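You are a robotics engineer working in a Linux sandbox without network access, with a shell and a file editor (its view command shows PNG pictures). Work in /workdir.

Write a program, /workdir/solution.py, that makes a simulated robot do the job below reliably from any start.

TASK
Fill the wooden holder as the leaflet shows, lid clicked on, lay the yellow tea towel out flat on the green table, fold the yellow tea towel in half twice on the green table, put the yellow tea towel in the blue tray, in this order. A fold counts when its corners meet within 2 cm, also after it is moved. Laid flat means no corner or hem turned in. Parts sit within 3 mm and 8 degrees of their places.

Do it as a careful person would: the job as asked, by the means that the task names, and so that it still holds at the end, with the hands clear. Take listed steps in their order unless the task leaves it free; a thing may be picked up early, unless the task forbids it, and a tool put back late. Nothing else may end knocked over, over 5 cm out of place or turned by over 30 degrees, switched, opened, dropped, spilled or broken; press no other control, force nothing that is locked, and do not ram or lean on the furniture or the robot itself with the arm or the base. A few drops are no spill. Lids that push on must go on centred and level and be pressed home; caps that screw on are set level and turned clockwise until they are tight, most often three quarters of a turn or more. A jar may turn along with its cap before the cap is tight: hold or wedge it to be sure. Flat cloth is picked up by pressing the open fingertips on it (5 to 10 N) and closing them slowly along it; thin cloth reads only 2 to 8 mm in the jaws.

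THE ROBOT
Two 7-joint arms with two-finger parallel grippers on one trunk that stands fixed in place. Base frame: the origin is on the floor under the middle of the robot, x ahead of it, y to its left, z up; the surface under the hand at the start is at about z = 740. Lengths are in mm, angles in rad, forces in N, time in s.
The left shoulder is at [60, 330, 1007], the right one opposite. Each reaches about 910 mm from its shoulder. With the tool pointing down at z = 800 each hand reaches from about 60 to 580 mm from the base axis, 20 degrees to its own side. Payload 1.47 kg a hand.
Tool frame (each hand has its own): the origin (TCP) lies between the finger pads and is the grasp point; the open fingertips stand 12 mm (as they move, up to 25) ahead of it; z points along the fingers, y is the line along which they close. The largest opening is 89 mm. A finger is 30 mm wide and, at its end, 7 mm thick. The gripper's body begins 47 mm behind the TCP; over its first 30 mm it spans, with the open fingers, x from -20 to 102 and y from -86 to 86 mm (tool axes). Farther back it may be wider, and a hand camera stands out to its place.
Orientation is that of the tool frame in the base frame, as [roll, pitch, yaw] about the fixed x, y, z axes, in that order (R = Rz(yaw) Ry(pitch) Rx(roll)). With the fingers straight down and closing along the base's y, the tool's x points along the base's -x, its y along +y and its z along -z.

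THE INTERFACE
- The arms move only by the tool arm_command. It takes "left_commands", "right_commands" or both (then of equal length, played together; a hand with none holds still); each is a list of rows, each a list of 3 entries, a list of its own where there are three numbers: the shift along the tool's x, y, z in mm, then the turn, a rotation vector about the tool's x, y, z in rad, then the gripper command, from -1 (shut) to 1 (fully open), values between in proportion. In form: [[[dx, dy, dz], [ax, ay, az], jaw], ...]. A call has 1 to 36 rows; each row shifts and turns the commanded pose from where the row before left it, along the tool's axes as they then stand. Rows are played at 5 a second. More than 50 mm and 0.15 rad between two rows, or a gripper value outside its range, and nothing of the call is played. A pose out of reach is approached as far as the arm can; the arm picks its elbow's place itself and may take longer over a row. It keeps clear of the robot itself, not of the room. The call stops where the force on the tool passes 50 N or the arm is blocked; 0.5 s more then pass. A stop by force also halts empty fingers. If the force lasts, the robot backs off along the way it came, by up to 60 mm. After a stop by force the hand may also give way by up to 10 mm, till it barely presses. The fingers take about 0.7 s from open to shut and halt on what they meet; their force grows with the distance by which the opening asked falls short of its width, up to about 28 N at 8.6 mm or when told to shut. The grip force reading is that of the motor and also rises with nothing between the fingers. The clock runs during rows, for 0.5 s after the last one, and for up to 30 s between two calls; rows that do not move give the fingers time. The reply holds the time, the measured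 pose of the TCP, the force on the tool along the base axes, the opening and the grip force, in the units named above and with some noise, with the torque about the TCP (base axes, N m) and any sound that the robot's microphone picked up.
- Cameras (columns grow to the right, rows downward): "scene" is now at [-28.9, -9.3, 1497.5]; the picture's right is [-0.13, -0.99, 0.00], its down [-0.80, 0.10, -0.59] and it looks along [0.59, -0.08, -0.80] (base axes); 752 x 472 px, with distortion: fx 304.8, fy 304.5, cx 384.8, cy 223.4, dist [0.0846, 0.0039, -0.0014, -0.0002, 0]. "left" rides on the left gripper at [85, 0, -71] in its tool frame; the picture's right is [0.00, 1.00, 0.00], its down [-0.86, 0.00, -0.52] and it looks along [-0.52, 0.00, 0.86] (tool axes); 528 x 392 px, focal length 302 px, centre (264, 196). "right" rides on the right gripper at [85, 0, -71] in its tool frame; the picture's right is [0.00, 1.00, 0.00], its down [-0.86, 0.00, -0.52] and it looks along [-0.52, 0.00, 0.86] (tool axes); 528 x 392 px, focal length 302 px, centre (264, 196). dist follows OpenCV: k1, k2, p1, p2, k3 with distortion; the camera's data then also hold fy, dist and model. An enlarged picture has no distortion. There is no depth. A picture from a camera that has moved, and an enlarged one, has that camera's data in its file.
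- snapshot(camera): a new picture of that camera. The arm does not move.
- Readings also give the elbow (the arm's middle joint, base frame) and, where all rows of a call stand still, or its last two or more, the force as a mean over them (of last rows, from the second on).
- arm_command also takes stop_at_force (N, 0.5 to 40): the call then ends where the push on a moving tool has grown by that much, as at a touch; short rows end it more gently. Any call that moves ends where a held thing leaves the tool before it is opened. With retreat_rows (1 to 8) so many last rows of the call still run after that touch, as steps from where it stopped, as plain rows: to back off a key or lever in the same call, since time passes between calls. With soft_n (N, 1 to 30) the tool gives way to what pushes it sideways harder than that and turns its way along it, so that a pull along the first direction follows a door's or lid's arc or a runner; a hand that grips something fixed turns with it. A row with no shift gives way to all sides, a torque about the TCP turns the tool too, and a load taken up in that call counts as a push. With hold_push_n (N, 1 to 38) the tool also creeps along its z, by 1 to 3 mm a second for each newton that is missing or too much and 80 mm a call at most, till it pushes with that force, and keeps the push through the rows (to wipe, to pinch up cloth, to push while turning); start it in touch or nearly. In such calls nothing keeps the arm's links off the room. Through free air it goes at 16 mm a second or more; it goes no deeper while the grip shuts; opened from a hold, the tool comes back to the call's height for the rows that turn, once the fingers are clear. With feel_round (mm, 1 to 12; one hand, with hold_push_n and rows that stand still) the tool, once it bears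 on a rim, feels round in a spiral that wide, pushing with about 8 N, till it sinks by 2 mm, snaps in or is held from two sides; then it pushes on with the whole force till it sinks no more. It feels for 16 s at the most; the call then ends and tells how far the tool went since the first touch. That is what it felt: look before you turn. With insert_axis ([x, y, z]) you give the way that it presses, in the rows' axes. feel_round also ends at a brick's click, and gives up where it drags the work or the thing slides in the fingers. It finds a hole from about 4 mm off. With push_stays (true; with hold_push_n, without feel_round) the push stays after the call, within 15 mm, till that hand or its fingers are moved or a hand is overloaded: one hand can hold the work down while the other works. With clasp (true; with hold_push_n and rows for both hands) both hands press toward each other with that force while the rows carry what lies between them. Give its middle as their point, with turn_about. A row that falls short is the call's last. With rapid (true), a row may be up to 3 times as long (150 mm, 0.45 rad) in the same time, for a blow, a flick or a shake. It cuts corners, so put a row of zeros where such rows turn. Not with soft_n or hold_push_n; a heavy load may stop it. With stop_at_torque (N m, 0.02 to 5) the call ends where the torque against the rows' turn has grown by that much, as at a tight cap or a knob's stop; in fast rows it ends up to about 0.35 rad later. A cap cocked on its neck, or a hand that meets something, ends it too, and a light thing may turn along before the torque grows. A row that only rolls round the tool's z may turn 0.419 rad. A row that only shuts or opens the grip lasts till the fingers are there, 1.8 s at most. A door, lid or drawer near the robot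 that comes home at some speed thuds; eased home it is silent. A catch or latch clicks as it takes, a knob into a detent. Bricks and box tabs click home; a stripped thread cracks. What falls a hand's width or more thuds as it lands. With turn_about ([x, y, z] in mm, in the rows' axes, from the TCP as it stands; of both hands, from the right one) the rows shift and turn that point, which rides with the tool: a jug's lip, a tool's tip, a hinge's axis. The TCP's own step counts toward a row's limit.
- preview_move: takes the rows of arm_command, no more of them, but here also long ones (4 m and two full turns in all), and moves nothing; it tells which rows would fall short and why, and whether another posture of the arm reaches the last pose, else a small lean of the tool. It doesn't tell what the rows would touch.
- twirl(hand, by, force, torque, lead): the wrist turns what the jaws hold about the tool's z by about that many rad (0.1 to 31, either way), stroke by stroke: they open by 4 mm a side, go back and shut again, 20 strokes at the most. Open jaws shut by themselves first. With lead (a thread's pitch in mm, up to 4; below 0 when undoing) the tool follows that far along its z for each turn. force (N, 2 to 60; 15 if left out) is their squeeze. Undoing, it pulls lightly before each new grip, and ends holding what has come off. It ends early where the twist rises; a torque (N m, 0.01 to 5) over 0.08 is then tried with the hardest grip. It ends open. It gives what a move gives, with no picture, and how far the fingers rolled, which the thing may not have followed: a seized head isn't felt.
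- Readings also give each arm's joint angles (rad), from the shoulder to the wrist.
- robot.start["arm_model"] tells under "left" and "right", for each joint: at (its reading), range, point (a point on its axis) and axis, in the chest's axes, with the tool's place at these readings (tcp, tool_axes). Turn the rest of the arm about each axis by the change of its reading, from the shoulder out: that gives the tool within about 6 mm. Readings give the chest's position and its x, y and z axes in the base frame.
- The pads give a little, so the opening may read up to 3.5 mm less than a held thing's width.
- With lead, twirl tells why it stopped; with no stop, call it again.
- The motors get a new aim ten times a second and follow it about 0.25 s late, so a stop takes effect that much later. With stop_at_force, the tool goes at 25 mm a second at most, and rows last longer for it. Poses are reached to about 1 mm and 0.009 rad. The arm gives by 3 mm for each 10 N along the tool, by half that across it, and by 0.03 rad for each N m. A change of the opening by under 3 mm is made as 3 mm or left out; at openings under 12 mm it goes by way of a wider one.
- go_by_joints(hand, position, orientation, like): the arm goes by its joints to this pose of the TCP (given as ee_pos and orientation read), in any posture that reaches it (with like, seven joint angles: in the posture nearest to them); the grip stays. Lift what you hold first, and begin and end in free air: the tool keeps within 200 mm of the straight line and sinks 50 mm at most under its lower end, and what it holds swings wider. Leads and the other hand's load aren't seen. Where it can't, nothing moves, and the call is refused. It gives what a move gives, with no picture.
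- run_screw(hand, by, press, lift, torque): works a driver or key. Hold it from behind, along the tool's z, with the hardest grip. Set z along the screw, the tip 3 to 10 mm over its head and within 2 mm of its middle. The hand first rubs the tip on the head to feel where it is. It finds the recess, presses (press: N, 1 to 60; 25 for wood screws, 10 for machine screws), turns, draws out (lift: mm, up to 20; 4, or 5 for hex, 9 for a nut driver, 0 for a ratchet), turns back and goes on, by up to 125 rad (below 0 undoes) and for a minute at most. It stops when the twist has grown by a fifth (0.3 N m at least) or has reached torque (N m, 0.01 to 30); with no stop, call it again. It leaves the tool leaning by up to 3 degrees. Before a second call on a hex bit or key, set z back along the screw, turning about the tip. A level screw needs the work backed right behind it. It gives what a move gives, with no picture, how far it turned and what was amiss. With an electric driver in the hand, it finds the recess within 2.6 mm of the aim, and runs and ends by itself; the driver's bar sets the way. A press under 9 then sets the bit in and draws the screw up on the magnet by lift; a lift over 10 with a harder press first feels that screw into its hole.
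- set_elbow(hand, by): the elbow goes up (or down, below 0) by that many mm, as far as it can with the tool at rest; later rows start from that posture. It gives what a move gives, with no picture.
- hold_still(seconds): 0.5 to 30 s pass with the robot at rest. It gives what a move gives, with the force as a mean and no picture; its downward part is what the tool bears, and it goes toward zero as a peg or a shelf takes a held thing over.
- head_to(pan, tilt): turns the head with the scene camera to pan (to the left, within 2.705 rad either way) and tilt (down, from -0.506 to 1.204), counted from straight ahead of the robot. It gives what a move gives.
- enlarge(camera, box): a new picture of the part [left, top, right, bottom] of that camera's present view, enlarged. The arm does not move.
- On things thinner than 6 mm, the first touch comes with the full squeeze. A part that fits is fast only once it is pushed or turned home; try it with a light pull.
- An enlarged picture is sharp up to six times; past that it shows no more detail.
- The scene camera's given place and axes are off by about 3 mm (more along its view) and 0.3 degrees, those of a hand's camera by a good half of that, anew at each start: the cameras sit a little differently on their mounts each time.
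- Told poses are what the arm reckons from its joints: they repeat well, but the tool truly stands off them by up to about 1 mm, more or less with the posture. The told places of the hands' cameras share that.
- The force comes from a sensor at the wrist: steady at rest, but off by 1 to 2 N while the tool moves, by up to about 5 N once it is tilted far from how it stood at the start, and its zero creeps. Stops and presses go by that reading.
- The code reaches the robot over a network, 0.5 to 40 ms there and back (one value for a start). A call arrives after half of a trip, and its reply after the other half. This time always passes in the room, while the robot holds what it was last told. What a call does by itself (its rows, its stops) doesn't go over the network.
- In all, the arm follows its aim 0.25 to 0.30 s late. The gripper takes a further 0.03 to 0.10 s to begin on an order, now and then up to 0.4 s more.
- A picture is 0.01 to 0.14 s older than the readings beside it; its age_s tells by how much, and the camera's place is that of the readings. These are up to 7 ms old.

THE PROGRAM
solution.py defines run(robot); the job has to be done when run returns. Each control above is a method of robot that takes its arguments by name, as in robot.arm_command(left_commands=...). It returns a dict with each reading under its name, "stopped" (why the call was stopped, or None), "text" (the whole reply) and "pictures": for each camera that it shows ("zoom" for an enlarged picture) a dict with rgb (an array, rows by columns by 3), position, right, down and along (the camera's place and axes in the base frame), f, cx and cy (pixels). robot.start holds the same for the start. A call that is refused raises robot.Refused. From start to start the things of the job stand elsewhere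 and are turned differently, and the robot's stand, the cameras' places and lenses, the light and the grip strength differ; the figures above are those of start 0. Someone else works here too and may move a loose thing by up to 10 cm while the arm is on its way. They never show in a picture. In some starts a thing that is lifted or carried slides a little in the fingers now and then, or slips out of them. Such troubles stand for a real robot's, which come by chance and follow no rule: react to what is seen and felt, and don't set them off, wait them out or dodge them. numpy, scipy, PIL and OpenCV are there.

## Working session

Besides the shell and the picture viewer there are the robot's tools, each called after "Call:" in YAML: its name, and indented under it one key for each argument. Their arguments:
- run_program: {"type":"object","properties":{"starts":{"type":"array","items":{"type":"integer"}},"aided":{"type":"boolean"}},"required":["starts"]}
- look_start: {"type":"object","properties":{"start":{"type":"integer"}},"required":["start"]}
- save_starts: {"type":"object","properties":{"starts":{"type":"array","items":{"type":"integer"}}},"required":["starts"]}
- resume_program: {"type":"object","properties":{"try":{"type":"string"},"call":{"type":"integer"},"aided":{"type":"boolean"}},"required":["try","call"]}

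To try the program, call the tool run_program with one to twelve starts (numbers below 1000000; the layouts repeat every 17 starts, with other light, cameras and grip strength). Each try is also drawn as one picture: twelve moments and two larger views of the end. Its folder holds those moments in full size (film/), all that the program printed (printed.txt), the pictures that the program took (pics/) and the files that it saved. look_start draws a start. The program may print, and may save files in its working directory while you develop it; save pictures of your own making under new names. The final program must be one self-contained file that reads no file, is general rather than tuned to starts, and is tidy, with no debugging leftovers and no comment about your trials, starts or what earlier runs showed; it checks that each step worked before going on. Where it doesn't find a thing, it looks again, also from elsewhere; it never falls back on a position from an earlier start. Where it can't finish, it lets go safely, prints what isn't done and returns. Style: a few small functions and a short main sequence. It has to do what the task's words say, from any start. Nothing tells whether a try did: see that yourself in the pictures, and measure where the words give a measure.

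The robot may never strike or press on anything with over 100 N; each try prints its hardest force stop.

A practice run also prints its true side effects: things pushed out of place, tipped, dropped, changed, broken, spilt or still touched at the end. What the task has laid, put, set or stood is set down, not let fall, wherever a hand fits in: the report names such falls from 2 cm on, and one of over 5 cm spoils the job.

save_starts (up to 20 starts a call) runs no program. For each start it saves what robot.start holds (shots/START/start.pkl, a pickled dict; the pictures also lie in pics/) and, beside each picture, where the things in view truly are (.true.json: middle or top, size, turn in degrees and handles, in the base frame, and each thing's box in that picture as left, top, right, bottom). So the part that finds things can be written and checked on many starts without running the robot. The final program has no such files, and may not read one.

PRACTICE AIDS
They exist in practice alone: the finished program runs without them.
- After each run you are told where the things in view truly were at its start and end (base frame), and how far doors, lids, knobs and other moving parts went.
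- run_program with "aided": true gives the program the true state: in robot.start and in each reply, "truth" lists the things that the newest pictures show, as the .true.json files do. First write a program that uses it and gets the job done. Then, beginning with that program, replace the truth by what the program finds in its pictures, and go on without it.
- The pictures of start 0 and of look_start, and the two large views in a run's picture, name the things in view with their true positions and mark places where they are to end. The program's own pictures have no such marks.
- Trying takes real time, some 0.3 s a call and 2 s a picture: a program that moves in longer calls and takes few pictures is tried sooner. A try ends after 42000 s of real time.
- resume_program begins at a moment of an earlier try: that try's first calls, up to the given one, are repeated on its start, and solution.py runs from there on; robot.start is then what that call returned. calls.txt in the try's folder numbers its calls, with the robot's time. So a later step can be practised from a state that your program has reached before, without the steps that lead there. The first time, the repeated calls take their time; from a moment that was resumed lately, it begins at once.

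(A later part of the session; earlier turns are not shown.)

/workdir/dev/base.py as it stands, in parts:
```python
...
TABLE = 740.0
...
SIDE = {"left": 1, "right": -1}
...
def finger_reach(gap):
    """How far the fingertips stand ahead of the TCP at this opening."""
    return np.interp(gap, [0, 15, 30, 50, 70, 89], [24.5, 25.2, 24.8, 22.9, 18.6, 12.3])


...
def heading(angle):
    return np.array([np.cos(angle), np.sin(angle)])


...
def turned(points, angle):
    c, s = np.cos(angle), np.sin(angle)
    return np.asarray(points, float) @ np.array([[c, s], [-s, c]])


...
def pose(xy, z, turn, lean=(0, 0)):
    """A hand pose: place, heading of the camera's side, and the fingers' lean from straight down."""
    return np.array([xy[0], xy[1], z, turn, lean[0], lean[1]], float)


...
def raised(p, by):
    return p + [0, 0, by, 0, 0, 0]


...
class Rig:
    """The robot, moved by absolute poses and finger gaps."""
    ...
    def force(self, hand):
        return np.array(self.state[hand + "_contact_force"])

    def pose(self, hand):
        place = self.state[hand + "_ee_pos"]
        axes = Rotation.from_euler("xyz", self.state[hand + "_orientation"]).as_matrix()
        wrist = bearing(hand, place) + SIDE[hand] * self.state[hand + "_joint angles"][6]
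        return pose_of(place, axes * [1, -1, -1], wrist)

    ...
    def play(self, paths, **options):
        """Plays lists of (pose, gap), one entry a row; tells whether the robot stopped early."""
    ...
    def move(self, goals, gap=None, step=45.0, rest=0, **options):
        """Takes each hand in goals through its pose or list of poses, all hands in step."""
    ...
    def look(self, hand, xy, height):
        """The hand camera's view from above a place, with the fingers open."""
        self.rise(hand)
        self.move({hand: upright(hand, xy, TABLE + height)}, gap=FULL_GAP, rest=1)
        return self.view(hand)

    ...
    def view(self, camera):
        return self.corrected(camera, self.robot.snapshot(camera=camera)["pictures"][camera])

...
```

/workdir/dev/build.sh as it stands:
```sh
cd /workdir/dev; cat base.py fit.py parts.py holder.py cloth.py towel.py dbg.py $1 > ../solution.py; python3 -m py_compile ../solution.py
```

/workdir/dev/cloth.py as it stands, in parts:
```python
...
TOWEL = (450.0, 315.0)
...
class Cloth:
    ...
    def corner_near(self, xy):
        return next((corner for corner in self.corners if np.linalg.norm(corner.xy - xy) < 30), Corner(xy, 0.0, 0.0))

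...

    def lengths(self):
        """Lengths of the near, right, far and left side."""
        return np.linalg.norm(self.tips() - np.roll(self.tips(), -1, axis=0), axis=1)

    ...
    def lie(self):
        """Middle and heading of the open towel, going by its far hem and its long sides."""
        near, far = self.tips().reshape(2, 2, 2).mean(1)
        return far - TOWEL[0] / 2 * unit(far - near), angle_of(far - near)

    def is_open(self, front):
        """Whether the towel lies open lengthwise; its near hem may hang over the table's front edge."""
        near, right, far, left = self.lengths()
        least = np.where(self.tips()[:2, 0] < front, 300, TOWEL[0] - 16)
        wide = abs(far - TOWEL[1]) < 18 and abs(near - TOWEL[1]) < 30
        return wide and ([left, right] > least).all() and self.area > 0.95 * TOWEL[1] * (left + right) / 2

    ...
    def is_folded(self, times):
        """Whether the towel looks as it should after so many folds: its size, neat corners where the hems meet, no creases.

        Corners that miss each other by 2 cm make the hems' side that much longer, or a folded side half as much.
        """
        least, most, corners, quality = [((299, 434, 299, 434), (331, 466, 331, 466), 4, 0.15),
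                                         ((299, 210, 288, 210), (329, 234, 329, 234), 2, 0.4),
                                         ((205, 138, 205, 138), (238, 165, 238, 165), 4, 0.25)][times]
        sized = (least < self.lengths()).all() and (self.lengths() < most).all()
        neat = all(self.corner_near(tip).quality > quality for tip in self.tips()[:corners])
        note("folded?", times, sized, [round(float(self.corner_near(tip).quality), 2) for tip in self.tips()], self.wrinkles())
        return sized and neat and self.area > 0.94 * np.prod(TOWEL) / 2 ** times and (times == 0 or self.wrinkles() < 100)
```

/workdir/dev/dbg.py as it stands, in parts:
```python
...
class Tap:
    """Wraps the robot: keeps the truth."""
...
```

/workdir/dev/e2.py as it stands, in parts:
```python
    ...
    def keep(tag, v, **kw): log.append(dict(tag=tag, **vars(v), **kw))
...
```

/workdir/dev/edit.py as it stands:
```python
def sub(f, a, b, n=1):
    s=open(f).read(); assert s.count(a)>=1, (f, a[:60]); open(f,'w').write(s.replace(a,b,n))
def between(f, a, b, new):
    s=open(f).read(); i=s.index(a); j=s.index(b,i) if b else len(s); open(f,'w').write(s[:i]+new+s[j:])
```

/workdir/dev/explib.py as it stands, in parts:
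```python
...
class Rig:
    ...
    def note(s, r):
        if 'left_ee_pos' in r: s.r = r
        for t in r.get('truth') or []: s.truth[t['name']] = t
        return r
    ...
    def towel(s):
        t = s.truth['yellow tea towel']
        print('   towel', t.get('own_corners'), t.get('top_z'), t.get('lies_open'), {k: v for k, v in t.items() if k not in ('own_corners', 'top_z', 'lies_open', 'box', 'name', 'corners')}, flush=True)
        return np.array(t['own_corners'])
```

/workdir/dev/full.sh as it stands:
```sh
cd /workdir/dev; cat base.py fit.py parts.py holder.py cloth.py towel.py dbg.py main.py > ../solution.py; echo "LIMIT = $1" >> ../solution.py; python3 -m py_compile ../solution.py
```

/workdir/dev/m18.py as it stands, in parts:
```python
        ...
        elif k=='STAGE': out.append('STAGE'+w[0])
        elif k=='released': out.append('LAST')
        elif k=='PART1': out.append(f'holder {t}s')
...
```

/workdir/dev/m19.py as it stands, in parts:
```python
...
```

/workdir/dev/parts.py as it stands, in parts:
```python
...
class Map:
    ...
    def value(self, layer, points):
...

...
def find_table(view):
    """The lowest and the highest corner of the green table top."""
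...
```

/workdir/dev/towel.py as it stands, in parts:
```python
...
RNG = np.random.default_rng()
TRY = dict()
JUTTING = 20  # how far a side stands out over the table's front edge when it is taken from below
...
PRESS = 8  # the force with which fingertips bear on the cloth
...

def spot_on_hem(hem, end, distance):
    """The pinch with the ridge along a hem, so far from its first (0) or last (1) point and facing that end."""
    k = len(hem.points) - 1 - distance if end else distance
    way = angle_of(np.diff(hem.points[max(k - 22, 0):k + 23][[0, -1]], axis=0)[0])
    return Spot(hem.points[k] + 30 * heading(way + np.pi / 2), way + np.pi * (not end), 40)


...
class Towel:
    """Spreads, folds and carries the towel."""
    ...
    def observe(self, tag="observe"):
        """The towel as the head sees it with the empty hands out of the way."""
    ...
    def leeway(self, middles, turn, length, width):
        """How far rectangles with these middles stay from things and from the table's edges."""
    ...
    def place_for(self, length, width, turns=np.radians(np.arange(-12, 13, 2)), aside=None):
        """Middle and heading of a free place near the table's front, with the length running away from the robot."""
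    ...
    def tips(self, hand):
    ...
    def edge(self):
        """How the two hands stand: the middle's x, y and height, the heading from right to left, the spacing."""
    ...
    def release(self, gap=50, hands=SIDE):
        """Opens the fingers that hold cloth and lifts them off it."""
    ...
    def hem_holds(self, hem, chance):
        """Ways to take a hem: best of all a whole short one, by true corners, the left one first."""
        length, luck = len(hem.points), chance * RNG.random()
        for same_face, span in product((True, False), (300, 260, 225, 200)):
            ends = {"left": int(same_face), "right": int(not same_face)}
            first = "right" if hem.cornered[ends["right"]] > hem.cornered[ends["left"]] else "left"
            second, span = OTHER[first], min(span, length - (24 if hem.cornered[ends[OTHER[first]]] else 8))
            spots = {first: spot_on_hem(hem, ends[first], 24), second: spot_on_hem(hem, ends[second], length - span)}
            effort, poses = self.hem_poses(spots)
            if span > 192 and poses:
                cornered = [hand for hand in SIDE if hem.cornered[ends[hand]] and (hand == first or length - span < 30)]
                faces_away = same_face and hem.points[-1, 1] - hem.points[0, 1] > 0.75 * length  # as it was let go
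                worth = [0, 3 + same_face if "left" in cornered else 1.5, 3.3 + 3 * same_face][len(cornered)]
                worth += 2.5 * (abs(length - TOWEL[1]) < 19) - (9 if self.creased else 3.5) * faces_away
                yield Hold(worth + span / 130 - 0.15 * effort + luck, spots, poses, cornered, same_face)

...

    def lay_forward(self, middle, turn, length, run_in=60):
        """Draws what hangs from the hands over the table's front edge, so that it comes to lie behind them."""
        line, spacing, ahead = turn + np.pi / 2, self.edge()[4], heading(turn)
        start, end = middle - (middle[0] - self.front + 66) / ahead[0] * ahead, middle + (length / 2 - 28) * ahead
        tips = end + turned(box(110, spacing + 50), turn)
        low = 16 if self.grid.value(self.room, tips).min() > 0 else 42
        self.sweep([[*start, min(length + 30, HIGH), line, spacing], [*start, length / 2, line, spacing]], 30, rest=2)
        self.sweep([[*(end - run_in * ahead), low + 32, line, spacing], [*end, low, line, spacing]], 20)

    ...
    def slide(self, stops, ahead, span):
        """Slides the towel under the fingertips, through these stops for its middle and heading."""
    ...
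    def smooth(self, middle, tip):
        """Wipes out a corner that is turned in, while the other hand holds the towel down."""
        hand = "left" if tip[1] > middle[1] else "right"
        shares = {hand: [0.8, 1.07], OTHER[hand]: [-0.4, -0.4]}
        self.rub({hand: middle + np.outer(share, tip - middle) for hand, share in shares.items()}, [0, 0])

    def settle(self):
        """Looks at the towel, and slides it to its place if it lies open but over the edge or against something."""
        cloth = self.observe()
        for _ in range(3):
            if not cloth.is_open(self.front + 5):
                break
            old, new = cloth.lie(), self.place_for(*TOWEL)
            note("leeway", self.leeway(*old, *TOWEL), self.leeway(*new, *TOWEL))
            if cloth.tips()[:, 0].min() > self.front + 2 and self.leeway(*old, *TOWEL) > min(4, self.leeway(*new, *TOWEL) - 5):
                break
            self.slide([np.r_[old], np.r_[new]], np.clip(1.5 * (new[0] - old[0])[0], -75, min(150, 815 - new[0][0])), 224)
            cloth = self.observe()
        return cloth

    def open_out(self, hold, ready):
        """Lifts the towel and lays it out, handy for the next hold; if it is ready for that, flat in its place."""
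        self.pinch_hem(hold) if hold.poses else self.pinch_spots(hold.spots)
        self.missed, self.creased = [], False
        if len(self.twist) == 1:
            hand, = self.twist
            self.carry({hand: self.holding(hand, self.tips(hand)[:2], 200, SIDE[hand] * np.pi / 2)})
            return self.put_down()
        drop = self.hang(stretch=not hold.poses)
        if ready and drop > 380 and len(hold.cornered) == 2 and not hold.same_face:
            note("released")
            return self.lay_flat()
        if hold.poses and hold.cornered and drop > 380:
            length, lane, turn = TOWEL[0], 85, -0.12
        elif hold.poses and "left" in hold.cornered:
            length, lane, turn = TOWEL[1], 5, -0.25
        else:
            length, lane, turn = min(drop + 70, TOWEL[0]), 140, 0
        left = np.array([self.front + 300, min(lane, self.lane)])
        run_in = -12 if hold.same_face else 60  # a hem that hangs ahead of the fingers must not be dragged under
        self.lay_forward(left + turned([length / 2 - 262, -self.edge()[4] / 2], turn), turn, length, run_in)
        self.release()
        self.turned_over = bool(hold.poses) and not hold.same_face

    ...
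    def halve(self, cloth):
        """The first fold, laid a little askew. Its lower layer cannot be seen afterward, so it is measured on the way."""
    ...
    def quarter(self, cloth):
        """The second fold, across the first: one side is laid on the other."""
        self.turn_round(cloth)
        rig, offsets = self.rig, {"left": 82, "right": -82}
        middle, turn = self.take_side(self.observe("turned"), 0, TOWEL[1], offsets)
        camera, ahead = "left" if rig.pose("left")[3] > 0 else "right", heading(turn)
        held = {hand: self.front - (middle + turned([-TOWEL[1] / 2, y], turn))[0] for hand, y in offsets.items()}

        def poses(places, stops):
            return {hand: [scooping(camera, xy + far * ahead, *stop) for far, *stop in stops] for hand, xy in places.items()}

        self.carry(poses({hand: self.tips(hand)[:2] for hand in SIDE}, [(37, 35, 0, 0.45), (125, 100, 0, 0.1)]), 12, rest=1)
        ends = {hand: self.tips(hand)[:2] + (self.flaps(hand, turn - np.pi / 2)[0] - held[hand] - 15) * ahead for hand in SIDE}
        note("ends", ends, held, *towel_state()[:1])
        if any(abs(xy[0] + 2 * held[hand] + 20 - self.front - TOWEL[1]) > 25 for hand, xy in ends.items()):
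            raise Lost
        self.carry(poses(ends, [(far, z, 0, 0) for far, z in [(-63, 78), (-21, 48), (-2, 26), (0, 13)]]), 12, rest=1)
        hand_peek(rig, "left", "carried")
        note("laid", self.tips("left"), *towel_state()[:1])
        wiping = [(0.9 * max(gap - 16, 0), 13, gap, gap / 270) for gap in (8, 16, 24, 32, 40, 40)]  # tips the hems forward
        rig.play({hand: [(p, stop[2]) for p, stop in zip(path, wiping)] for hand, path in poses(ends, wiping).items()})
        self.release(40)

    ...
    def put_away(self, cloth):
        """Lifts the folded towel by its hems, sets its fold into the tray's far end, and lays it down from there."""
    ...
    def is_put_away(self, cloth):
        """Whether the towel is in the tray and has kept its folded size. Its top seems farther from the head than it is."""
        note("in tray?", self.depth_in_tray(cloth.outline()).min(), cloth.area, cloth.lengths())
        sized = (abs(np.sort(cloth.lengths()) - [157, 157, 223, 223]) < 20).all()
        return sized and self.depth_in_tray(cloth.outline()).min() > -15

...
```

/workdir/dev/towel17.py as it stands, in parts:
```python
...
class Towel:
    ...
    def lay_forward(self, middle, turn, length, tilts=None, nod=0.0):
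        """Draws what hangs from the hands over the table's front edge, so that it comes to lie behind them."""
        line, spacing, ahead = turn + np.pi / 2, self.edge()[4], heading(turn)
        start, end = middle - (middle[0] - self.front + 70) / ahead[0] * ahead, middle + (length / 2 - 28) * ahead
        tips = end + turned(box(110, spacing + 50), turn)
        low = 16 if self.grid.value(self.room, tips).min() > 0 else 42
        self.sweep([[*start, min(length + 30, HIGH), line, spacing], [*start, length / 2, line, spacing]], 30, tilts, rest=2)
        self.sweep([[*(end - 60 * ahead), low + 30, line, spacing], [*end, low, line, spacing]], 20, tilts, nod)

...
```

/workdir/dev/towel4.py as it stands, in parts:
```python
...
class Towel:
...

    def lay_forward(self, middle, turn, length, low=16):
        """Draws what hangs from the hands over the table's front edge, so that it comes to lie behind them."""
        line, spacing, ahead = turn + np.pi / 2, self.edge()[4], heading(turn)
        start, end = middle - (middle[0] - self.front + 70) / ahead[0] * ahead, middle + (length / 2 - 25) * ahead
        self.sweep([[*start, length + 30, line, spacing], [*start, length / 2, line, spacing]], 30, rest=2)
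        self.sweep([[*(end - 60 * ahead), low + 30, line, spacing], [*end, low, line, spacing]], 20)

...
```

```bash
cd /workdir/dev; python3 - <<'E'
from edit import *
T='towel.py'
sub(T,'2 * held[hand] + 20 -','2 * held[hand] + 11 -')
sub(T,'[157, 157, 223, 223]) < 20','[159, 159, 229, 229]) < 16')
E
grep PART1 ../runs/088_*/notes.txt | cut -c1-170; sed -n 474,481p ../runs/088_start173/calls.txt; cat > e35.py <<'E'
def run(robot):
    robot = Tap(robot); rig = Rig(robot)
    rig.parked = set(SIDE); rig.view('scene'); th = robot.truth['wooden holder']
    rig.scene_error = np.array(ERR)
    t = Towel(rig, find_table(rig.view('scene')), pose(th['centre'][:2], TABLE, np.radians(th['yaw'])))
    c = t.observe()
    for _ in range(2):
        if c.is_folded(0): break
        t.smooth(c.tips().mean(0), c.tips()[3])
        c = t.observe()
    keep('hand corner', rig.look('left', c.tips()[3] - [20, 0], 50))
    try:
        t.halve(c); c = t.observe('fold1'); c.is_folded(1)
        t.quarter(c); c = t.observe('fold2'); c.is_folded(2)
        t.put_away(c); t.is_put_away(t.observe('tray'))
    except (Trouble, Lost) as e:
        note('TROUBLE', repr(e))
E
python3 - <<'E'
import re
l=[l for l in open('/workdir/runs/088_start173/notes.txt') if 'PART1' in l][0]
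open('/workdir/dev/e35.py','a').write('ERR = %s\n'%[float(x) for x in re.search(r'scene error \[(.*?)\]',l)[1].split()])
E
tail -1 e35.py; sh build.sh e35.py; python3 lint.py | grep -v used
```

```text
../runs/088_start164/notes.txt:[201 247s] PART1 DONE real 257.71 scene error [ 0.23 -0.92 -2.07] holder [718.42 317.99 738.54   4.93   0.     0.  ]
../runs/088_start165/notes.txt:[204 246s] PART1 DONE real 264.83 scene error [ 0.63  9.83 -8.63] holder [622.6  406.28 740.44   4.67   0.     0.  ]
../runs/088_start166/notes.txt:[209 243s] PART1 DONE real 261.65 scene error [-0.68  4.37 -9.93] holder [572.33 170.32 741.28   4.69   0.     0.  ]
../runs/088_start167/notes.txt:[220 268s] PART1 DONE real 291.02 scene error [ 7.4   3.24 -1.98] holder [684.33 387.62 738.41   4.71   0.     0.  ]
../runs/088_start168/notes.txt:[207 253s] PART1 DONE real 267.12 scene error [0.96 0.36 1.79] holder [713.4  298.73 739.81   4.71   0.     0.  ]
../runs/088_start169/notes.txt:[201 251s] PART1 DONE real 270.54 scene error [ 3.45 -6.69 -2.22] holder [707.73 356.31 740.12   4.58   0.     0.  ]
../runs/088_start170/notes.txt:[207 253s] PART1 DONE real 271.26 scene error [ 1.43 -0.77 -5.4 ] holder [679.01 348.52 739.86   1.6    0.     0.  ]
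../runs/088_start171/notes.txt:[215 272s] PART1 DONE real 293.26 scene error [ 6.39 -0.23 -6.25] holder [655.98 261.74 736.88   4.8    0.     0.  ]
../runs/088_start172/notes.txt:[212 261s] PART1 DONE real 274.51 scene error [ 5.55  2.4  -3.26] holder [686.5  310.56 741.29   4.55   0.     0.  ]
../runs/088_start173/notes.txt:[215 271s] PART1 DONE real 298.94 scene error [ 3.42 -1.97 -4.38] holder [618.65 381.88 740.74   4.76   0.     0.  ]
../runs/088_start174/notes.txt:[219 276s] PART1 DONE real 300.13 scene error [-3.94 -7.79  0.61] holder [767.97 330.35 741.03   4.67   0.     0.  ]
../runs/088_start175/notes.txt:[211 262s] PART1 DONE real 293.06 scene error [-0.85  5.62 -8.08] holder [702.25 275.91 738.75   1.72   0.     0.  ]
474 923.7 s go_by_joints
475 924.6 s arm_command
476 927.0 s go_by_joints
477 927.0 s snapshot
478 927.2 s enlarge
479 932.2 s arm_command
480 935.2 s arm_command
481 936.2 s arm_command
ERR = [3.42, -1.97, -4.38]
```

Call:
resume_program:
  try: "088_start173"
  call: 478
  aided: true

```text
start 173: the program ran to its end; ended at 941 s after 39 calls; force stops 0; side effects: none; picture: runs/089_start173/film.png
truly, at the start (base frame, mm): wooden holder middle [616.0, 383.0, 769.0], turned -88.0 degrees; large pastry ring middle [535.0, 178.0, 748.0], turned 67.0 degrees; medium pastry ring middle [455.0, 448.0, 748.0], turned 98.0 degrees; small pastry ring middle [446.0, 347.0, 748.0], turned -110.0 degrees; tiny pastry ring middle [418.0, 45.0, 748.0], turned -39.0 degrees; round cake stamp middle [367.0, 176.0, 765.0], turned 137.0 degrees; square cake stamp middle [359.0, 238.0, 765.0], turned -94.0 degrees; triangular cake stamp middle [361.0, 501.0, 765.0], turned 8.0 degrees; oblong cake stamp middle [356.0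, 353.0, 765.0], turned 80.0 degrees; dye pot middle [342.0, 431.0, 755.0], turned -58.0 degrees; dye pot lid middle [288.0, 270.0, 746.0], turned -104.0 degrees; yellow tea towel middle [490.0, -31.0, 759.0], its own corners [[401.0, -83.0, 741.0], [493.0, -152.0, 749.0], [631.0, 34.0, 741.0], [475.0, 99.0, 741.0]], 27% lying open; green table top [615.0, -50.0, 740.0], turned -90.0 degrees; tray top [488.0, -502.0, 744.0], turned -84.0 degrees
truly, at the end (base frame, mm): wooden holder middle [616.0, 383.0, 769.0], turned -88.0 degrees; large pastry ring middle [613.0, 462.0, 766.0], turned 98.0 degrees; medium pastry ring middle [613.0, 461.0, 776.0], turned 95.0 degrees; small pastry ring middle [614.0, 461.0, 786.0], turned -99.0 degrees; tiny pastry ring middle [614.0, 461.0, 796.0], turned 15.0 degrees; round cake stamp middle [591.0, 400.0, 775.0], turned 167.0 degrees; square cake stamp middle [641.0, 402.0, 775.0], turned -88.0 degrees; triangular cake stamp middle [589.0, 352.0, 775.0], turned 32.0 degrees; oblong cake stamp middle [642.0, 351.0, 775.0], turned 92.0 degrees; dye pot middle [619.0, 296.0, 765.0], turned -76.0 degrees; dye pot lid middle [619.0, 296.0, 781.0], turned -86.0 degrees; yellow tea towel middle [565.0, -119.0, 747.0], its own corners [[463.0, -145.0, 741.0], [386.0, -18.0, 741.0], [788.0, -57.0, 741.0], [683.0, -105.0, 741.0]], 52% lying open; green table top [615.0, -50.0, 740.0], turned -90.0 degrees; tray top [488.0, -502.0, 744.0], turned -84.0 degrees; blue tray middle [488.0, -502.0, 752.0], turned -84.0 degrees
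```

```bash
cd /workdir/dev; cut -c1-260 ../runs/089_start173/notes.txt; python3 m19.py 3 600 089_start173:0:99:observe,hand > /dev/null
```

```text
[4 889s] FRONT 271.06 268.06 [268.56 268.06 265.56]
[7 890s] OBSERVE area 79 [176. 343. 166. 455.] [0.5, 0.19, 0.13, 0.1, 0.1] [[442, -158, 741], [273, -79, 741], [708, -122, 741], [643, -122, 741]] open 0.53 top 772.0 sides [187. 437.  65. 204.] diag [268. 372.]
[7 890s] folded? 0 False [0.5, 0.13, 0.1, 0.19] 3075.0
[14 904s] SLID [array([57.66, 30.85]), array([0., 0.])] [array([-0.31, -4.64,  1.71,  0.  , -0.  , -0.  ]), array([ 2.3 ,  1.44,  2.3 , -0.01,  0.01,  0.01])] [array([-5.8, -1.4,  7.2]), array([2.2, 1.2, 7.5])]
[21 911s] OBSERVE area 77 [187. 367. 180. 399.] [0.62, 0.51, 0.27, 0.23, 0.11] [[466, -149, 741], [375, -25, 741], [785, -72, 741], [678, -110, 741]] open 0.52 top 779.0 sides [154. 413. 114. 216.] diag [328. 315.]
[21 911s] folded? 0 False [0.62, 0.23, 0.1, 0.27] 5187.5
[28 925s] SLID [array([56.65, 30.13]), array([0., 0.])] [array([ 0.89, -0.3 ,  0.13, -0.01, -0.  , -0.  ]), array([3.34, 1.66, 2.5 , 0.  , 0.01, 0.  ])] [array([-1.7,  0.9,  1.1]), array([1.8, 0.8, 8.9])]
[35 933s] OBSERVE area 76 [190. 367. 183. 377.] [0.62, 0.57, 0.25, 0.15, 0.11] [[463, -145, 741], [386, -18, 741], [788, -57, 741], [683, -105, 741]] open 0.52 top 775.0 sides [149. 404. 115. 224.] diag [337. 309.]
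[39 941s] side left [575.3   -1.27] None 1.45 [[463, -145, 741], [386, -18, 741], [788, -57, 741], [683, -105, 741]] open 0.52 top 775.0 sides [149. 404. 115. 224.] diag [337. 309.]
[39 941s] NOT THERE
[39 941s] TROUBLE Lost()
```

View /workdir/view/m.png

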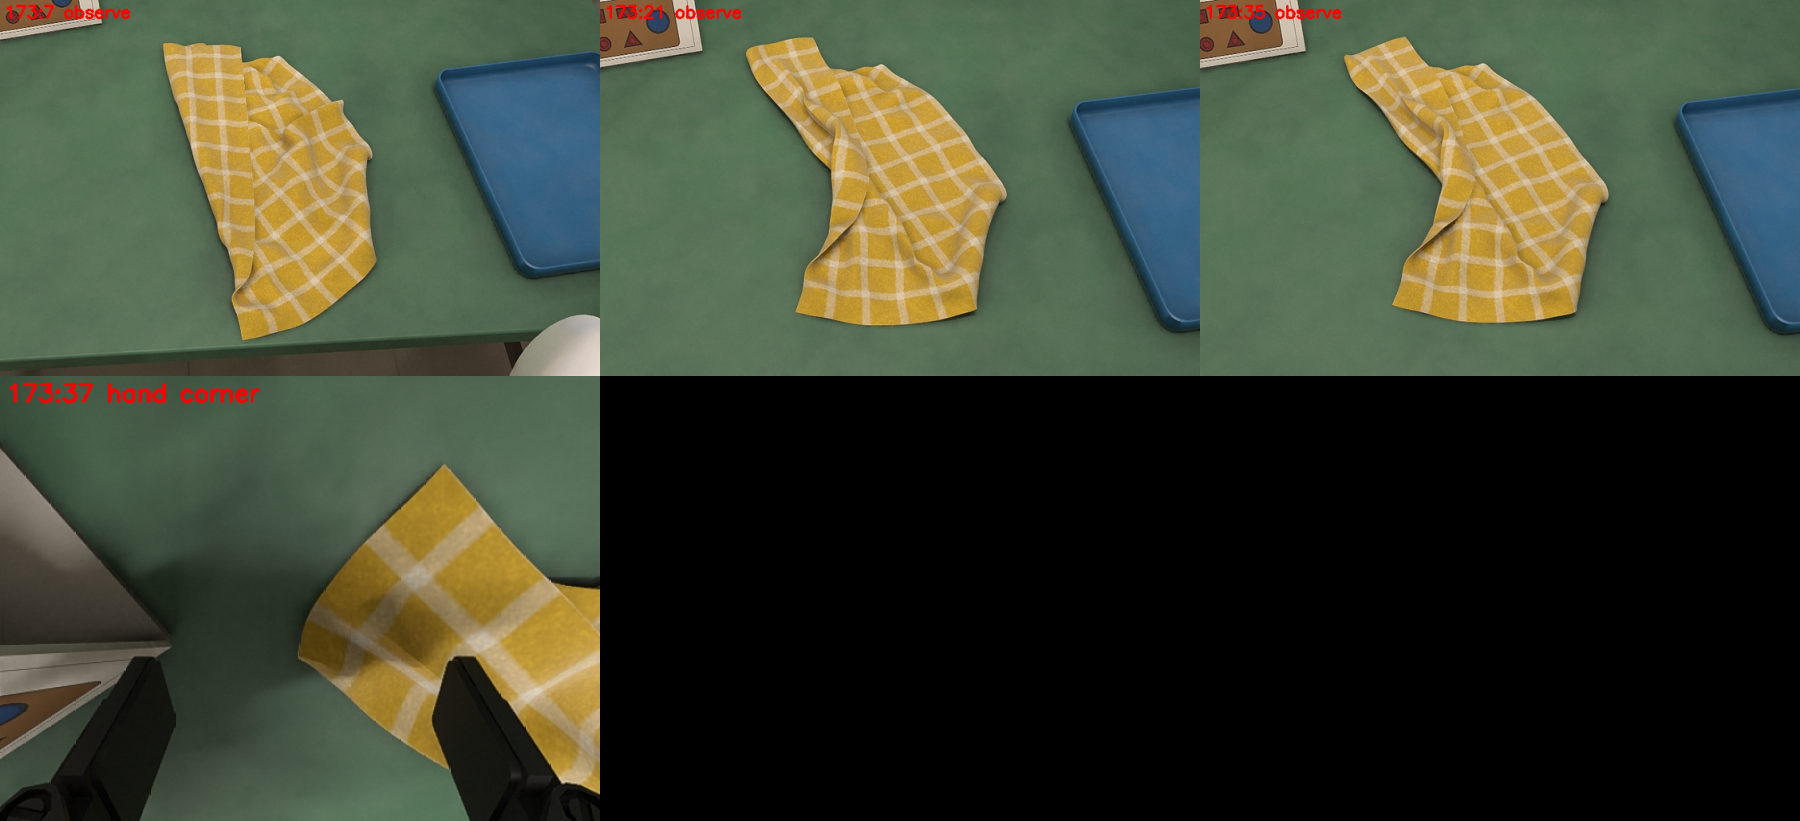

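```bash
cd /workdir/dev; grep -n "def put_down" -A14 towel.py; python3 m28.py 8 0.6 088_start168:455:800 088_start166:490:640 > /dev/null; sed -n 85,273p parts.py
```

```text
275:    def put_down(self):
276-        """After a mishap, lets whatever is still held sink onto the free middle of the table."""
277-        self.release(hands=[hand for hand in self.twist if not self.holds(hand)])
278-        if any(self.tips(hand)[2] > 60 or self.tips(hand)[0] < self.front for hand in self.twist):
279-            for hand in SIDE.keys() - self.twist.keys():
280-                self.rig.park(hand)
281-            y, ways = self.place_for(*TOWEL)[0][1], {}
282-            for hand in self.twist:
283-                own = y + 110 * SIDE[hand] * (len(self.twist) - 1)
284-                stops = [(self.tips(hand)[:2], 480), ((self.front + 300, own), 480), ((self.front + 150, own), 30)]
285-                ways[hand] = [self.holding(hand, xy, z, SIDE[hand] * np.pi / 2) for xy, z in stops]
286-            self.rig.move(ways, step=25)
287-        self.release()
288-
289-    # -- spreading
# ---------------------------------------------------------------- the holder and its parts

@dataclass(frozen=True, eq=False)
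class Part:
    name: str
    kind: str
    width: float    # where it is gripped
    height: float
    tips: float     # how far above its underside the fingertips hold it
    seat: tuple     # its underside's place in the holder's frame
    depth: float    # how far it sinks into or over its seat
    foot: np.ndarray = None
    sides: int = 0  # turns that look alike; 0 if it is round


HOLDER = (241.4, 101.2, 18.0)
RINGS = [Part(name + " ring", "ring", 58 - 9 * k, 16, 9 if k else 5, (-78, 0, 18 + 10 * k), 10)
         for k, name in enumerate(["large", "medium", "small", "tiny"])]
STAMPS = [Part(name + " stamp", "stamp", 14, 50, 27, seat, 8, foot, sides) for name, seat, foot, sides in [
    ("round", (-18, -25, 10), circle(12), 0), ("square", (-18, 25, 10), box(22, 22), 4),
    ("triangular", (34, -27, 10), turned(circle(17, 3), np.pi / 2), 3), ("oblong", (34, 25, 10), box(32, 16), 2)]]
POT = Part("dye pot", "pot", 40, 30, 14, (87, 0, 10), 8, circle(20))
CONE = np.vstack([prism(circle(27), 18, 28), at_height(circle(14), 58)]) + RINGS[0].seat * np.array([1, 1, 0])
LID = Part("lid", "lid", 40, 13, 3, (87, 0, 34), 6)


def solids_of(part):
    if part.kind == "stamp":
        return [prism(part.foot, 0, 12.6), np.vstack([prism(circle(7), 12.6, 48), at_height(circle(5), 50)])]
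    if part.kind == "pot":
        return [prism(circle(20), 0, 23.3), prism(circle(16), 23.3, 30)]
    return [np.vstack([prism(circle(part.width / 2), 0, part.height - 1),
                       at_height(circle(part.width / 2 - (part.kind == "lid")), part.height)])]


def rim(outline, z):
    return along_sides(at_height(outline, z), 2)


def is_lying(p):
    return np.linalg.norm(p[4:]) > 1.2


def part_edges(view, part):
    """The edges that fit_pose lays on a picture of this part."""
    if part.kind == "ring":
        bright, grey, radius = channel(view, [0, 0, 1]), 80 * tints(view)[0], part.width / 2
        top = [(bright, *rim(circle(radius), 16)), (bright, *rim(circle(radius - 1.6)[::-1], 16))]
        return lambda p: [(grey, *silhouette(view, p, solids_of(part)))] if is_lying(p) else top
    if part.kind == "pot":
        red, bright = channel(view, [1, -1, 0]), channel(view, [0, 0, 1])
        return lambda p: [(red, *rim(circle(13.5), 30)), (bright, *silhouette(view, p, solids_of(part)))]
    tint = channel(view, [0, -1, 1] if part.kind == "lid" else [1, -1.6, 0])
    return lambda p: [(tint, *silhouette(view, p, solids_of(part)))]


def holder_edges(view, filled):
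    """The board's outline and the rims of the holes that are still empty."""
    tint, bright, holes = 80 * tints(view)[0], channel(view, [1, 0, 0]), []
    for part in STAMPS + [POT]:
        if part not in filled:
            points, ways = rim(part.foot[::-1] + part.seat[:2], HOLDER[2])
            holes.append((bright, points + np.cross([0, 0, 1], ways), ways))

    def edges(p):
        points, ways = silhouette(view, p, [prism(box(*HOLDER[:2]), 2, HOLDER[2])])
        straight = (abs(points[:, :2]) < np.array(HOLDER[:2]) / 2 - 10).any(1)
        straight &= ~covered(view, placed(p, points), [placed(p, CONE)], 3)
        return [(tint, points[straight], ways[straight])] + holes

    return edges


def spot_parts(view, grid, part):
    """Places on the table where the picture suggests a part of this kind, best first."""
    colour = colours(view)
    if part.kind == "stamp":
        stem = np.mean([grid.layer(view, colour["red"], TABLE + z) for z in range(3, 50, 5)], axis=0)
        above = grid.layer(view, colour["red"], TABLE + 50)
        return grid.peaks(grid.ring_mean(stem, 0, 6) - 0.3 * grid.ring_mean(above, 9, 12), 0.68, 20)
    z, radius = TABLE + part.height, part.width / 2
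    if part.kind == "ring":
        bright = grid.layer(view, view.rgb.min(2), z)
        ridge = np.clip(ndimage.white_tophat(bright, 5) / 20, 0, 1)
        score = grid.ring_mean(ridge, radius - 2, radius + 0.3) - grid.ring_mean(ridge, radius - 7, radius - 4)
        return grid.peaks(score * grid.ring_mean(grid.layer(view, colour["green"], z), 0, radius - 4), 0.3, 20)
    if part.kind == "pot":
        red, pale = grid.layer(view, colour["pink"], z), grid.layer(view, colour["pale"], z)
        return grid.peaks(grid.ring_mean(red, 0, 12) * grid.ring_mean(pale, 14.5, 17), 0.4, 20)
    blue, green = grid.layer(view, colour["blue"], z), grid.layer(view, colour["green"], z)
    return grid.peaks(grid.ring_mean(blue, 0, 18) * grid.ring_mean(green, 26, 32), 0.35, 30)


def fit_loose(view, part, xy):
    """Pose of the part if it stands near xy, and how well the picture agrees."""
    guess = pose(xy, TABLE, 0)
    if part.kind == "stamp":
        tint, red = channel(view, [1, -1.6, 0]), colours(view)["reddish"]
        knob = [np.vstack([prism(circle(7), 30, 48), at_height(circle(5), 50)])]
        guess = fit_pose(view, lambda p: [(tint, *silhouette(view, p, knob))], guess, [3, 3, 0, 0, 0, 0])[0]

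        def overlap(p):
            mask = np.zeros(red.shape, np.uint8)
            cv2.fillConvexPoly(mask, cv2.convexHull(np.int32(view.pixels(placed(p, solids_of(part)[0])))), 1)
            return red[mask > 0].sum()

        turns = np.arange(0, 2 * np.pi / part.sides, 0.1) if part.sides else [0]
        guess = max((pose(guess, TABLE, turn) for turn in turns), key=overlap)
    slack = 0.6 if part.kind == "ring" else 0.2  # blur widens a thin, bright rim
    return fit_pose(view, part_edges(view, part), guess, [3, 3, 1.5, 0.2 * bool(part.sides), 0, 0], slack=slack)


def is_upturned(view, lid):
    """Whether the lid at this pose shows its hollow side, with the dark wall inside its rim."""
    rings = np.array([placed(lid, at_height(circle(radius), LID.height)) for radius in np.arange(10, 17.6, 0.5)])
    note("upturned?", np.ptp(np.log(sample(channel(view, [0, 0, 1]), view.pixels(rings)) + 1), axis=0).mean())
    return np.ptp(np.log(sample(channel(view, [0, 0, 1]), view.pixels(rings)) + 1), axis=0).mean() > 0.27


def stencil(view, part, p):
    """The pixels where the part shows its colour at this pose."""
    shape = np.zeros(view.rgb.shape[:2], np.uint8)
    if part.kind == "ring" and not is_lying(p):
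        top = at_height(circle(part.width / 2 - 0.8), part.height)
        return cv2.polylines(shape, [np.int32(view.pixels(placed(p, top)).round())], True, 1, 2)
    for solid in solids_of(part):
        cv2.fillConvexPoly(shape, cv2.convexHull(np.int32(view.pixels(placed(p, solid)).round())), 1)
    return shape


def fit_fallen(view, part, xy, reach, holder, others, lying):
    """Pose of a part that stands, leans or else lies within reach of xy, and how well the picture agrees."""
    colour, spread = colours(view), np.ones((9, 9), np.uint8)
    ridge = np.clip(ndimage.white_tophat(view.rgb.min(2), 5) / 20, 0, 1) * (1 - 0.5 * colour["warm"])
    pale = colour["pale"] & (view.rgb.max(2) > 60)
    sign = np.float32({"ring": pale if lying else ridge, "stamp": colour["red"], "lid": colour["blue"],
                       "pot": pale | colour["pink"]}[part.kind])
    for other, p in others:
        sign[cv2.dilate(stencil(view, other, p), spread[:7, :7]) > 0] = 0
    cells = np.indices(sign.shape)[::-1].transpose(1, 2, 0)
    near = np.linalg.norm(view.on_plane(cells, TABLE + 20) - xy, axis=-1) < reach
    board = holder[:2] + turned(box(*HOLDER[:2]), holder[3])

    def best_place(tilt, way, z, around):
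        p = pose(around, 0, way, tilt * heading(way))
        points = np.vstack(solids_of(part)) @ frame(p).T
        foot = points[points[:, 2] < points[:, 2].min() + 1].mean(0)
        p[2] = TABLE + z - foot[2]
        on_board = np.zeros(sign.shape, np.uint8)
        cv2.fillConvexPoly(on_board, np.int32(view.pixels(at_height(board - foot[:2], p[2]))), 1)
        shape = cv2.getRectSubPix(stencil(view, part, p), (161, 161), view.pixels(p[:3]).round().tolist())
        band = cv2.dilate(shape, spread) - shape
        score = cv2.filter2D(sign, -1, shape / (shape.sum() + 1) - band / (band.sum() + 1)) * (near & (on_board == (z > 0)))
        p[:2] = view.on_plane(np.unravel_index(score.argmax(), score.shape)[::-1], p[2])
        return score.max(), p

    def merit(fit):
        shape = stencil(view, part, fit[0])
        return fit[1] * (sign * shape).sum() / (shape.sum() + 1) * (1 - 0.2 * np.linalg.norm(fit[0][4:]))

    lies = product([np.pi / 2] if lying else [0, 0.2, 0.4, 0.6, 0.9], np.arange(0, 6.2, np.pi / (6 + 6 * lying)), [0, 18, 40])
    guesses = [best_place(*lie, best_place(*lie, xy)[1]) for lie in lies if lie[0] or not lie[1]]
    edges, leeway = part_edges(view, part), [5, 5, 8, 0.5 * bool(part.sides), 0.2, 0.2]
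    fits = [fit_pose(view, edges, p, leeway, (), (3, 2, 1.5, 0.8)) for _, p in sorted(guesses, key=lambda g: -g[0])[:12]]
    return max(((p, share * (p[2] > TABLE - 15)) for p, share in fits), key=merit)


def spot_holder(view, grid, filled):
    """The holder's pose from a picture that shows all of it, or None."""
    colour = colours(view)
    green = grid.layer(view, colour["green"], TABLE + 14)
    wood = grid.layer(view, (colour["warm"] | colour["red"]) & ~colour["yellow"], TABLE + 14)
    turns = np.radians(np.arange(0, 180, 5))

    def beyond(offsets, turn):
        return (abs(turned(offsets, -turn)) - np.array(HOLDER[:2]) / 2).max(-1)

    scores = np.array([grid.mean_in(wood - green, lambda d: beyond(d, turn) < 0, 135)
                       + grid.mean_in(green - wood, lambda d: abs(beyond(d, turn) - 10) < 6, 155) for turn in turns])
    for xy in grid.peaks(scores.max(0), 0.7, 60)[:3]:
        turn = turns[np.argmax([grid.value(score, [xy])[0] for score in scores])]
        guess = fit_pose(view, holder_edges(view, STAMPS + [POT]), pose(xy, TABLE, turn), [5, 5, 0, 0.1, 0, 0],
                         reaches=(12, 8, 5))[0]
        fits = [fit_pose(view, holder_edges(view, filled), guess + [0, 0, 0, flip, 0, 0], [5, 5, 3, 0.1, 0, 0])
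                for flip in (0, np.pi)]
        p, share = max(fits, key=lambda fit: fit[1])
        if share > 0.5 and abs(p[2] - TABLE) < 20:
            return p
    return None
```

View /workdir/view/m.png

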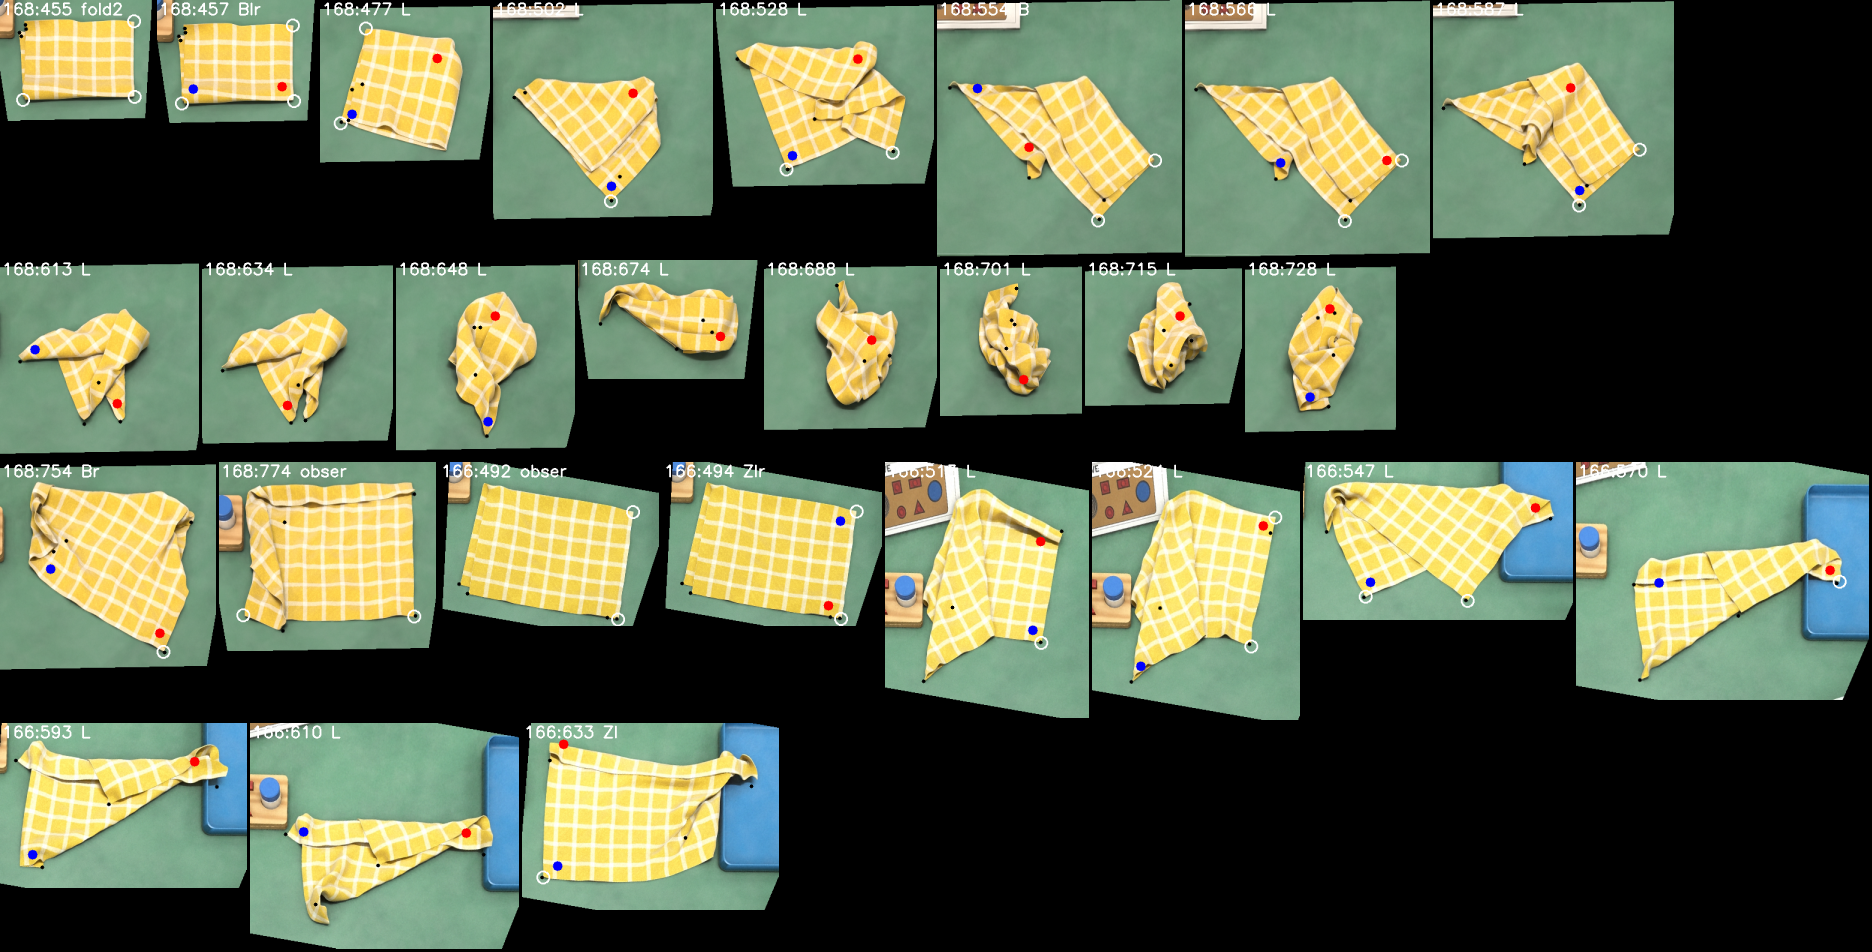

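```bash
cd /workdir/dev; cp towel.py towel19.py; python3 - <<'E'
from edit import *
T='towel.py'; C='cloth.py'
between(T,'                own = y + 110 * SIDE[hand]','                ways[hand] = [self.holding','''                first, last = (self.front + 300, y + SIDE[hand] * across), (self.front + 130, y + SIDE[hand] * 110)
                stops = [(self.tips(hand)[:2], 480), (first, 480), (first, 300), (last, 30)]
''')
sub(T,'''            y, ways = self.place_for(*TOWEL)[0][1], {}
''','''            y, ways = self.place_for(*TOWEL)[0][1], {}
            across = 110 if len(self.twist) == 2 else -110  # one hand alone draws it out from the other side
''')
between(T,'    def settle(self):','    def open_out','''    def settle(self):
        """Looks at the towel. If it lies open, it is slid off the edge and away from things, and its corners are wiped out."""
        cloth = self.observe()
        for _ in range(4):
            if not cloth.is_open(self.front + 5):
                break
            old, new = cloth.lie(), self.place_for(*TOWEL)
            blunt = [tip for tip in cloth.blunt_tips(0.15) if self.grid.value(self.clear, tip[None])[0] > 22]
            note("leeway", self.leeway(*old, *TOWEL), self.leeway(*new, *TOWEL))
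            if cloth.tips()[:, 0].min() < self.front + 2 or self.leeway(*old, *TOWEL) < min(4, self.leeway(*new, *TOWEL) - 5):
                self.slide([np.r_[old], np.r_[new]], np.clip(1.5 * (new[0] - old[0])[0], -75, min(150, 815 - new[0][0])), 224)
            elif blunt:
                note("SMOOTH", blunt)
                self.smooth(old[0], RNG.choice(blunt))
            else:
                break
            cloth = self.observe()
        return cloth

''')
sub(T,'[0.8, 1.07]','[0.8, 1.03]')
sub(C,'''    def lengths(self):''','''    def blunt_tips(self, quality, count=4):
        """Those of the first so many tips that are not neat corners of this quality."""
        return [tip for tip in self.tips()[:count] if self.corner_near(tip).quality <= quality]

    def lengths(self):''')
sub(C,'neat = all(self.corner_near(tip).quality > quality for tip in self.tips()[:corners])','neat = not self.blunt_tips(quality, corners)')
sub(T,'def spot_on_hem(hem, end, distance):','def spot_on_hem(hem, end, distance, inset):')
sub(T,'hem.points[k] + 30 * heading','hem.points[k] + inset * heading')
sub(T,'''            spots = {first: spot_on_hem(hem, ends[first], 24), second: spot_on_hem(hem, ends[second], length - span)}
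''','''            spots = {hand: spot_on_hem(hem, ends[hand], distance, TRY["inset"] if same_face else 30)
                     for hand, distance in [(first, 24), (second, length - span)]}
''')
sub(T,'TRY = dict()','TRY = dict(inset=int(RNG.choice([34, 45])))')
sub(T,'def lay_forward(self, middle, turn, length, run_in=60):','def lay_forward(self, middle, turn, length, low=16):')
sub(T,'low = 16 if self.grid','low = low if self.grid')
sub(T,'end - run_in * ahead','end - 60 * ahead')
between(T,'        run_in = -12 if hold','        self.turned_over = bool','''        middle = left + turned([length / 2 - 262, -self.edge()[4] / 2], turn)
        if hold.same_face:
            self.lay_forward(middle - (TRY["inset"] + 5) * heading(turn), turn, length, 42)
            self.unpinch(heading(turn))
        else:
            self.lay_forward(middle, turn, length)
        self.release()
''')
sub(T,'''    def put_down(self):''','''    def unpinch(self, ahead):
        """Sets the held ridge down with its hem ahead, and opens the fingers along the cloth till it lies flat again."""
        rig, forward, way = self.rig, pose(ahead, 0, 0), np.outer([-30, 10, 55], ahead)
        self.release(hands=[hand for hand in SIDE if self.grid.value(self.room, self.tips(hand)[:2] + way).min() < 22])
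        if hands := list(self.twist):
            rig.move({hand: raised(rig.pose(hand), 8 - self.tips(hand)[2]) - 25 * forward for hand in hands}, step=8)
            rig.move({hand: rig.pose(hand) for hand in hands}, rest=3, hold_push_n=PRESS)
            rig.play({hand: [(raised(rig.pose(hand), finger_reach(gap) - finger_reach(0)) + 1.25 * gap * forward, gap)
                             for gap in range(0, 49, 4)] for hand in hands}, hold_push_n=PRESS)
            note("UNPINCHED", hands, TRY["inset"], [rig.force(hand) for hand in hands])

    def put_down(self):''')
E
python3 lint.py | grep -v used; sed -i "s/elif k=='released'/elif k=='SMOOTH': out.append('SMOOTH')\n        elif k=='UNPINCHED': out.append('u'+re.search(r'\\\\] (\\\\d+)',r)[1]+'l'*('left' in r)+'r'*('right' in r))\n        elif k=='released'/" m18.py; python3 m18.py 088_start175; sh full.sh 1200
```

```text
tart175 holder 262s | 218 a35 L 278/165 | 244 a69 Bl 208/285 | 264 a64 L 265/205 | 289 a57 L 323/275 | 314 a112 Bl 251/300 | 334 a107 Zl 243/465 | 354 a121 Zl 193/325 | 374 a80 Zl 206/425 | 394 a120 Blr 253/410 | 414 a133 Blr 257/405 LAST | 435 a108 | 449 a144 STAGE1 | 476 FOLD1 a76 | 478 a76 Br 262/430 | 498 a134 Blr 258/425 LAST | 519 a108 | 533 a144 STAGE1 | 560 FOLD1 a73 STAGE2 | 594 FOLD2 a37 STAGE3 | 640 TRAY a39
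```

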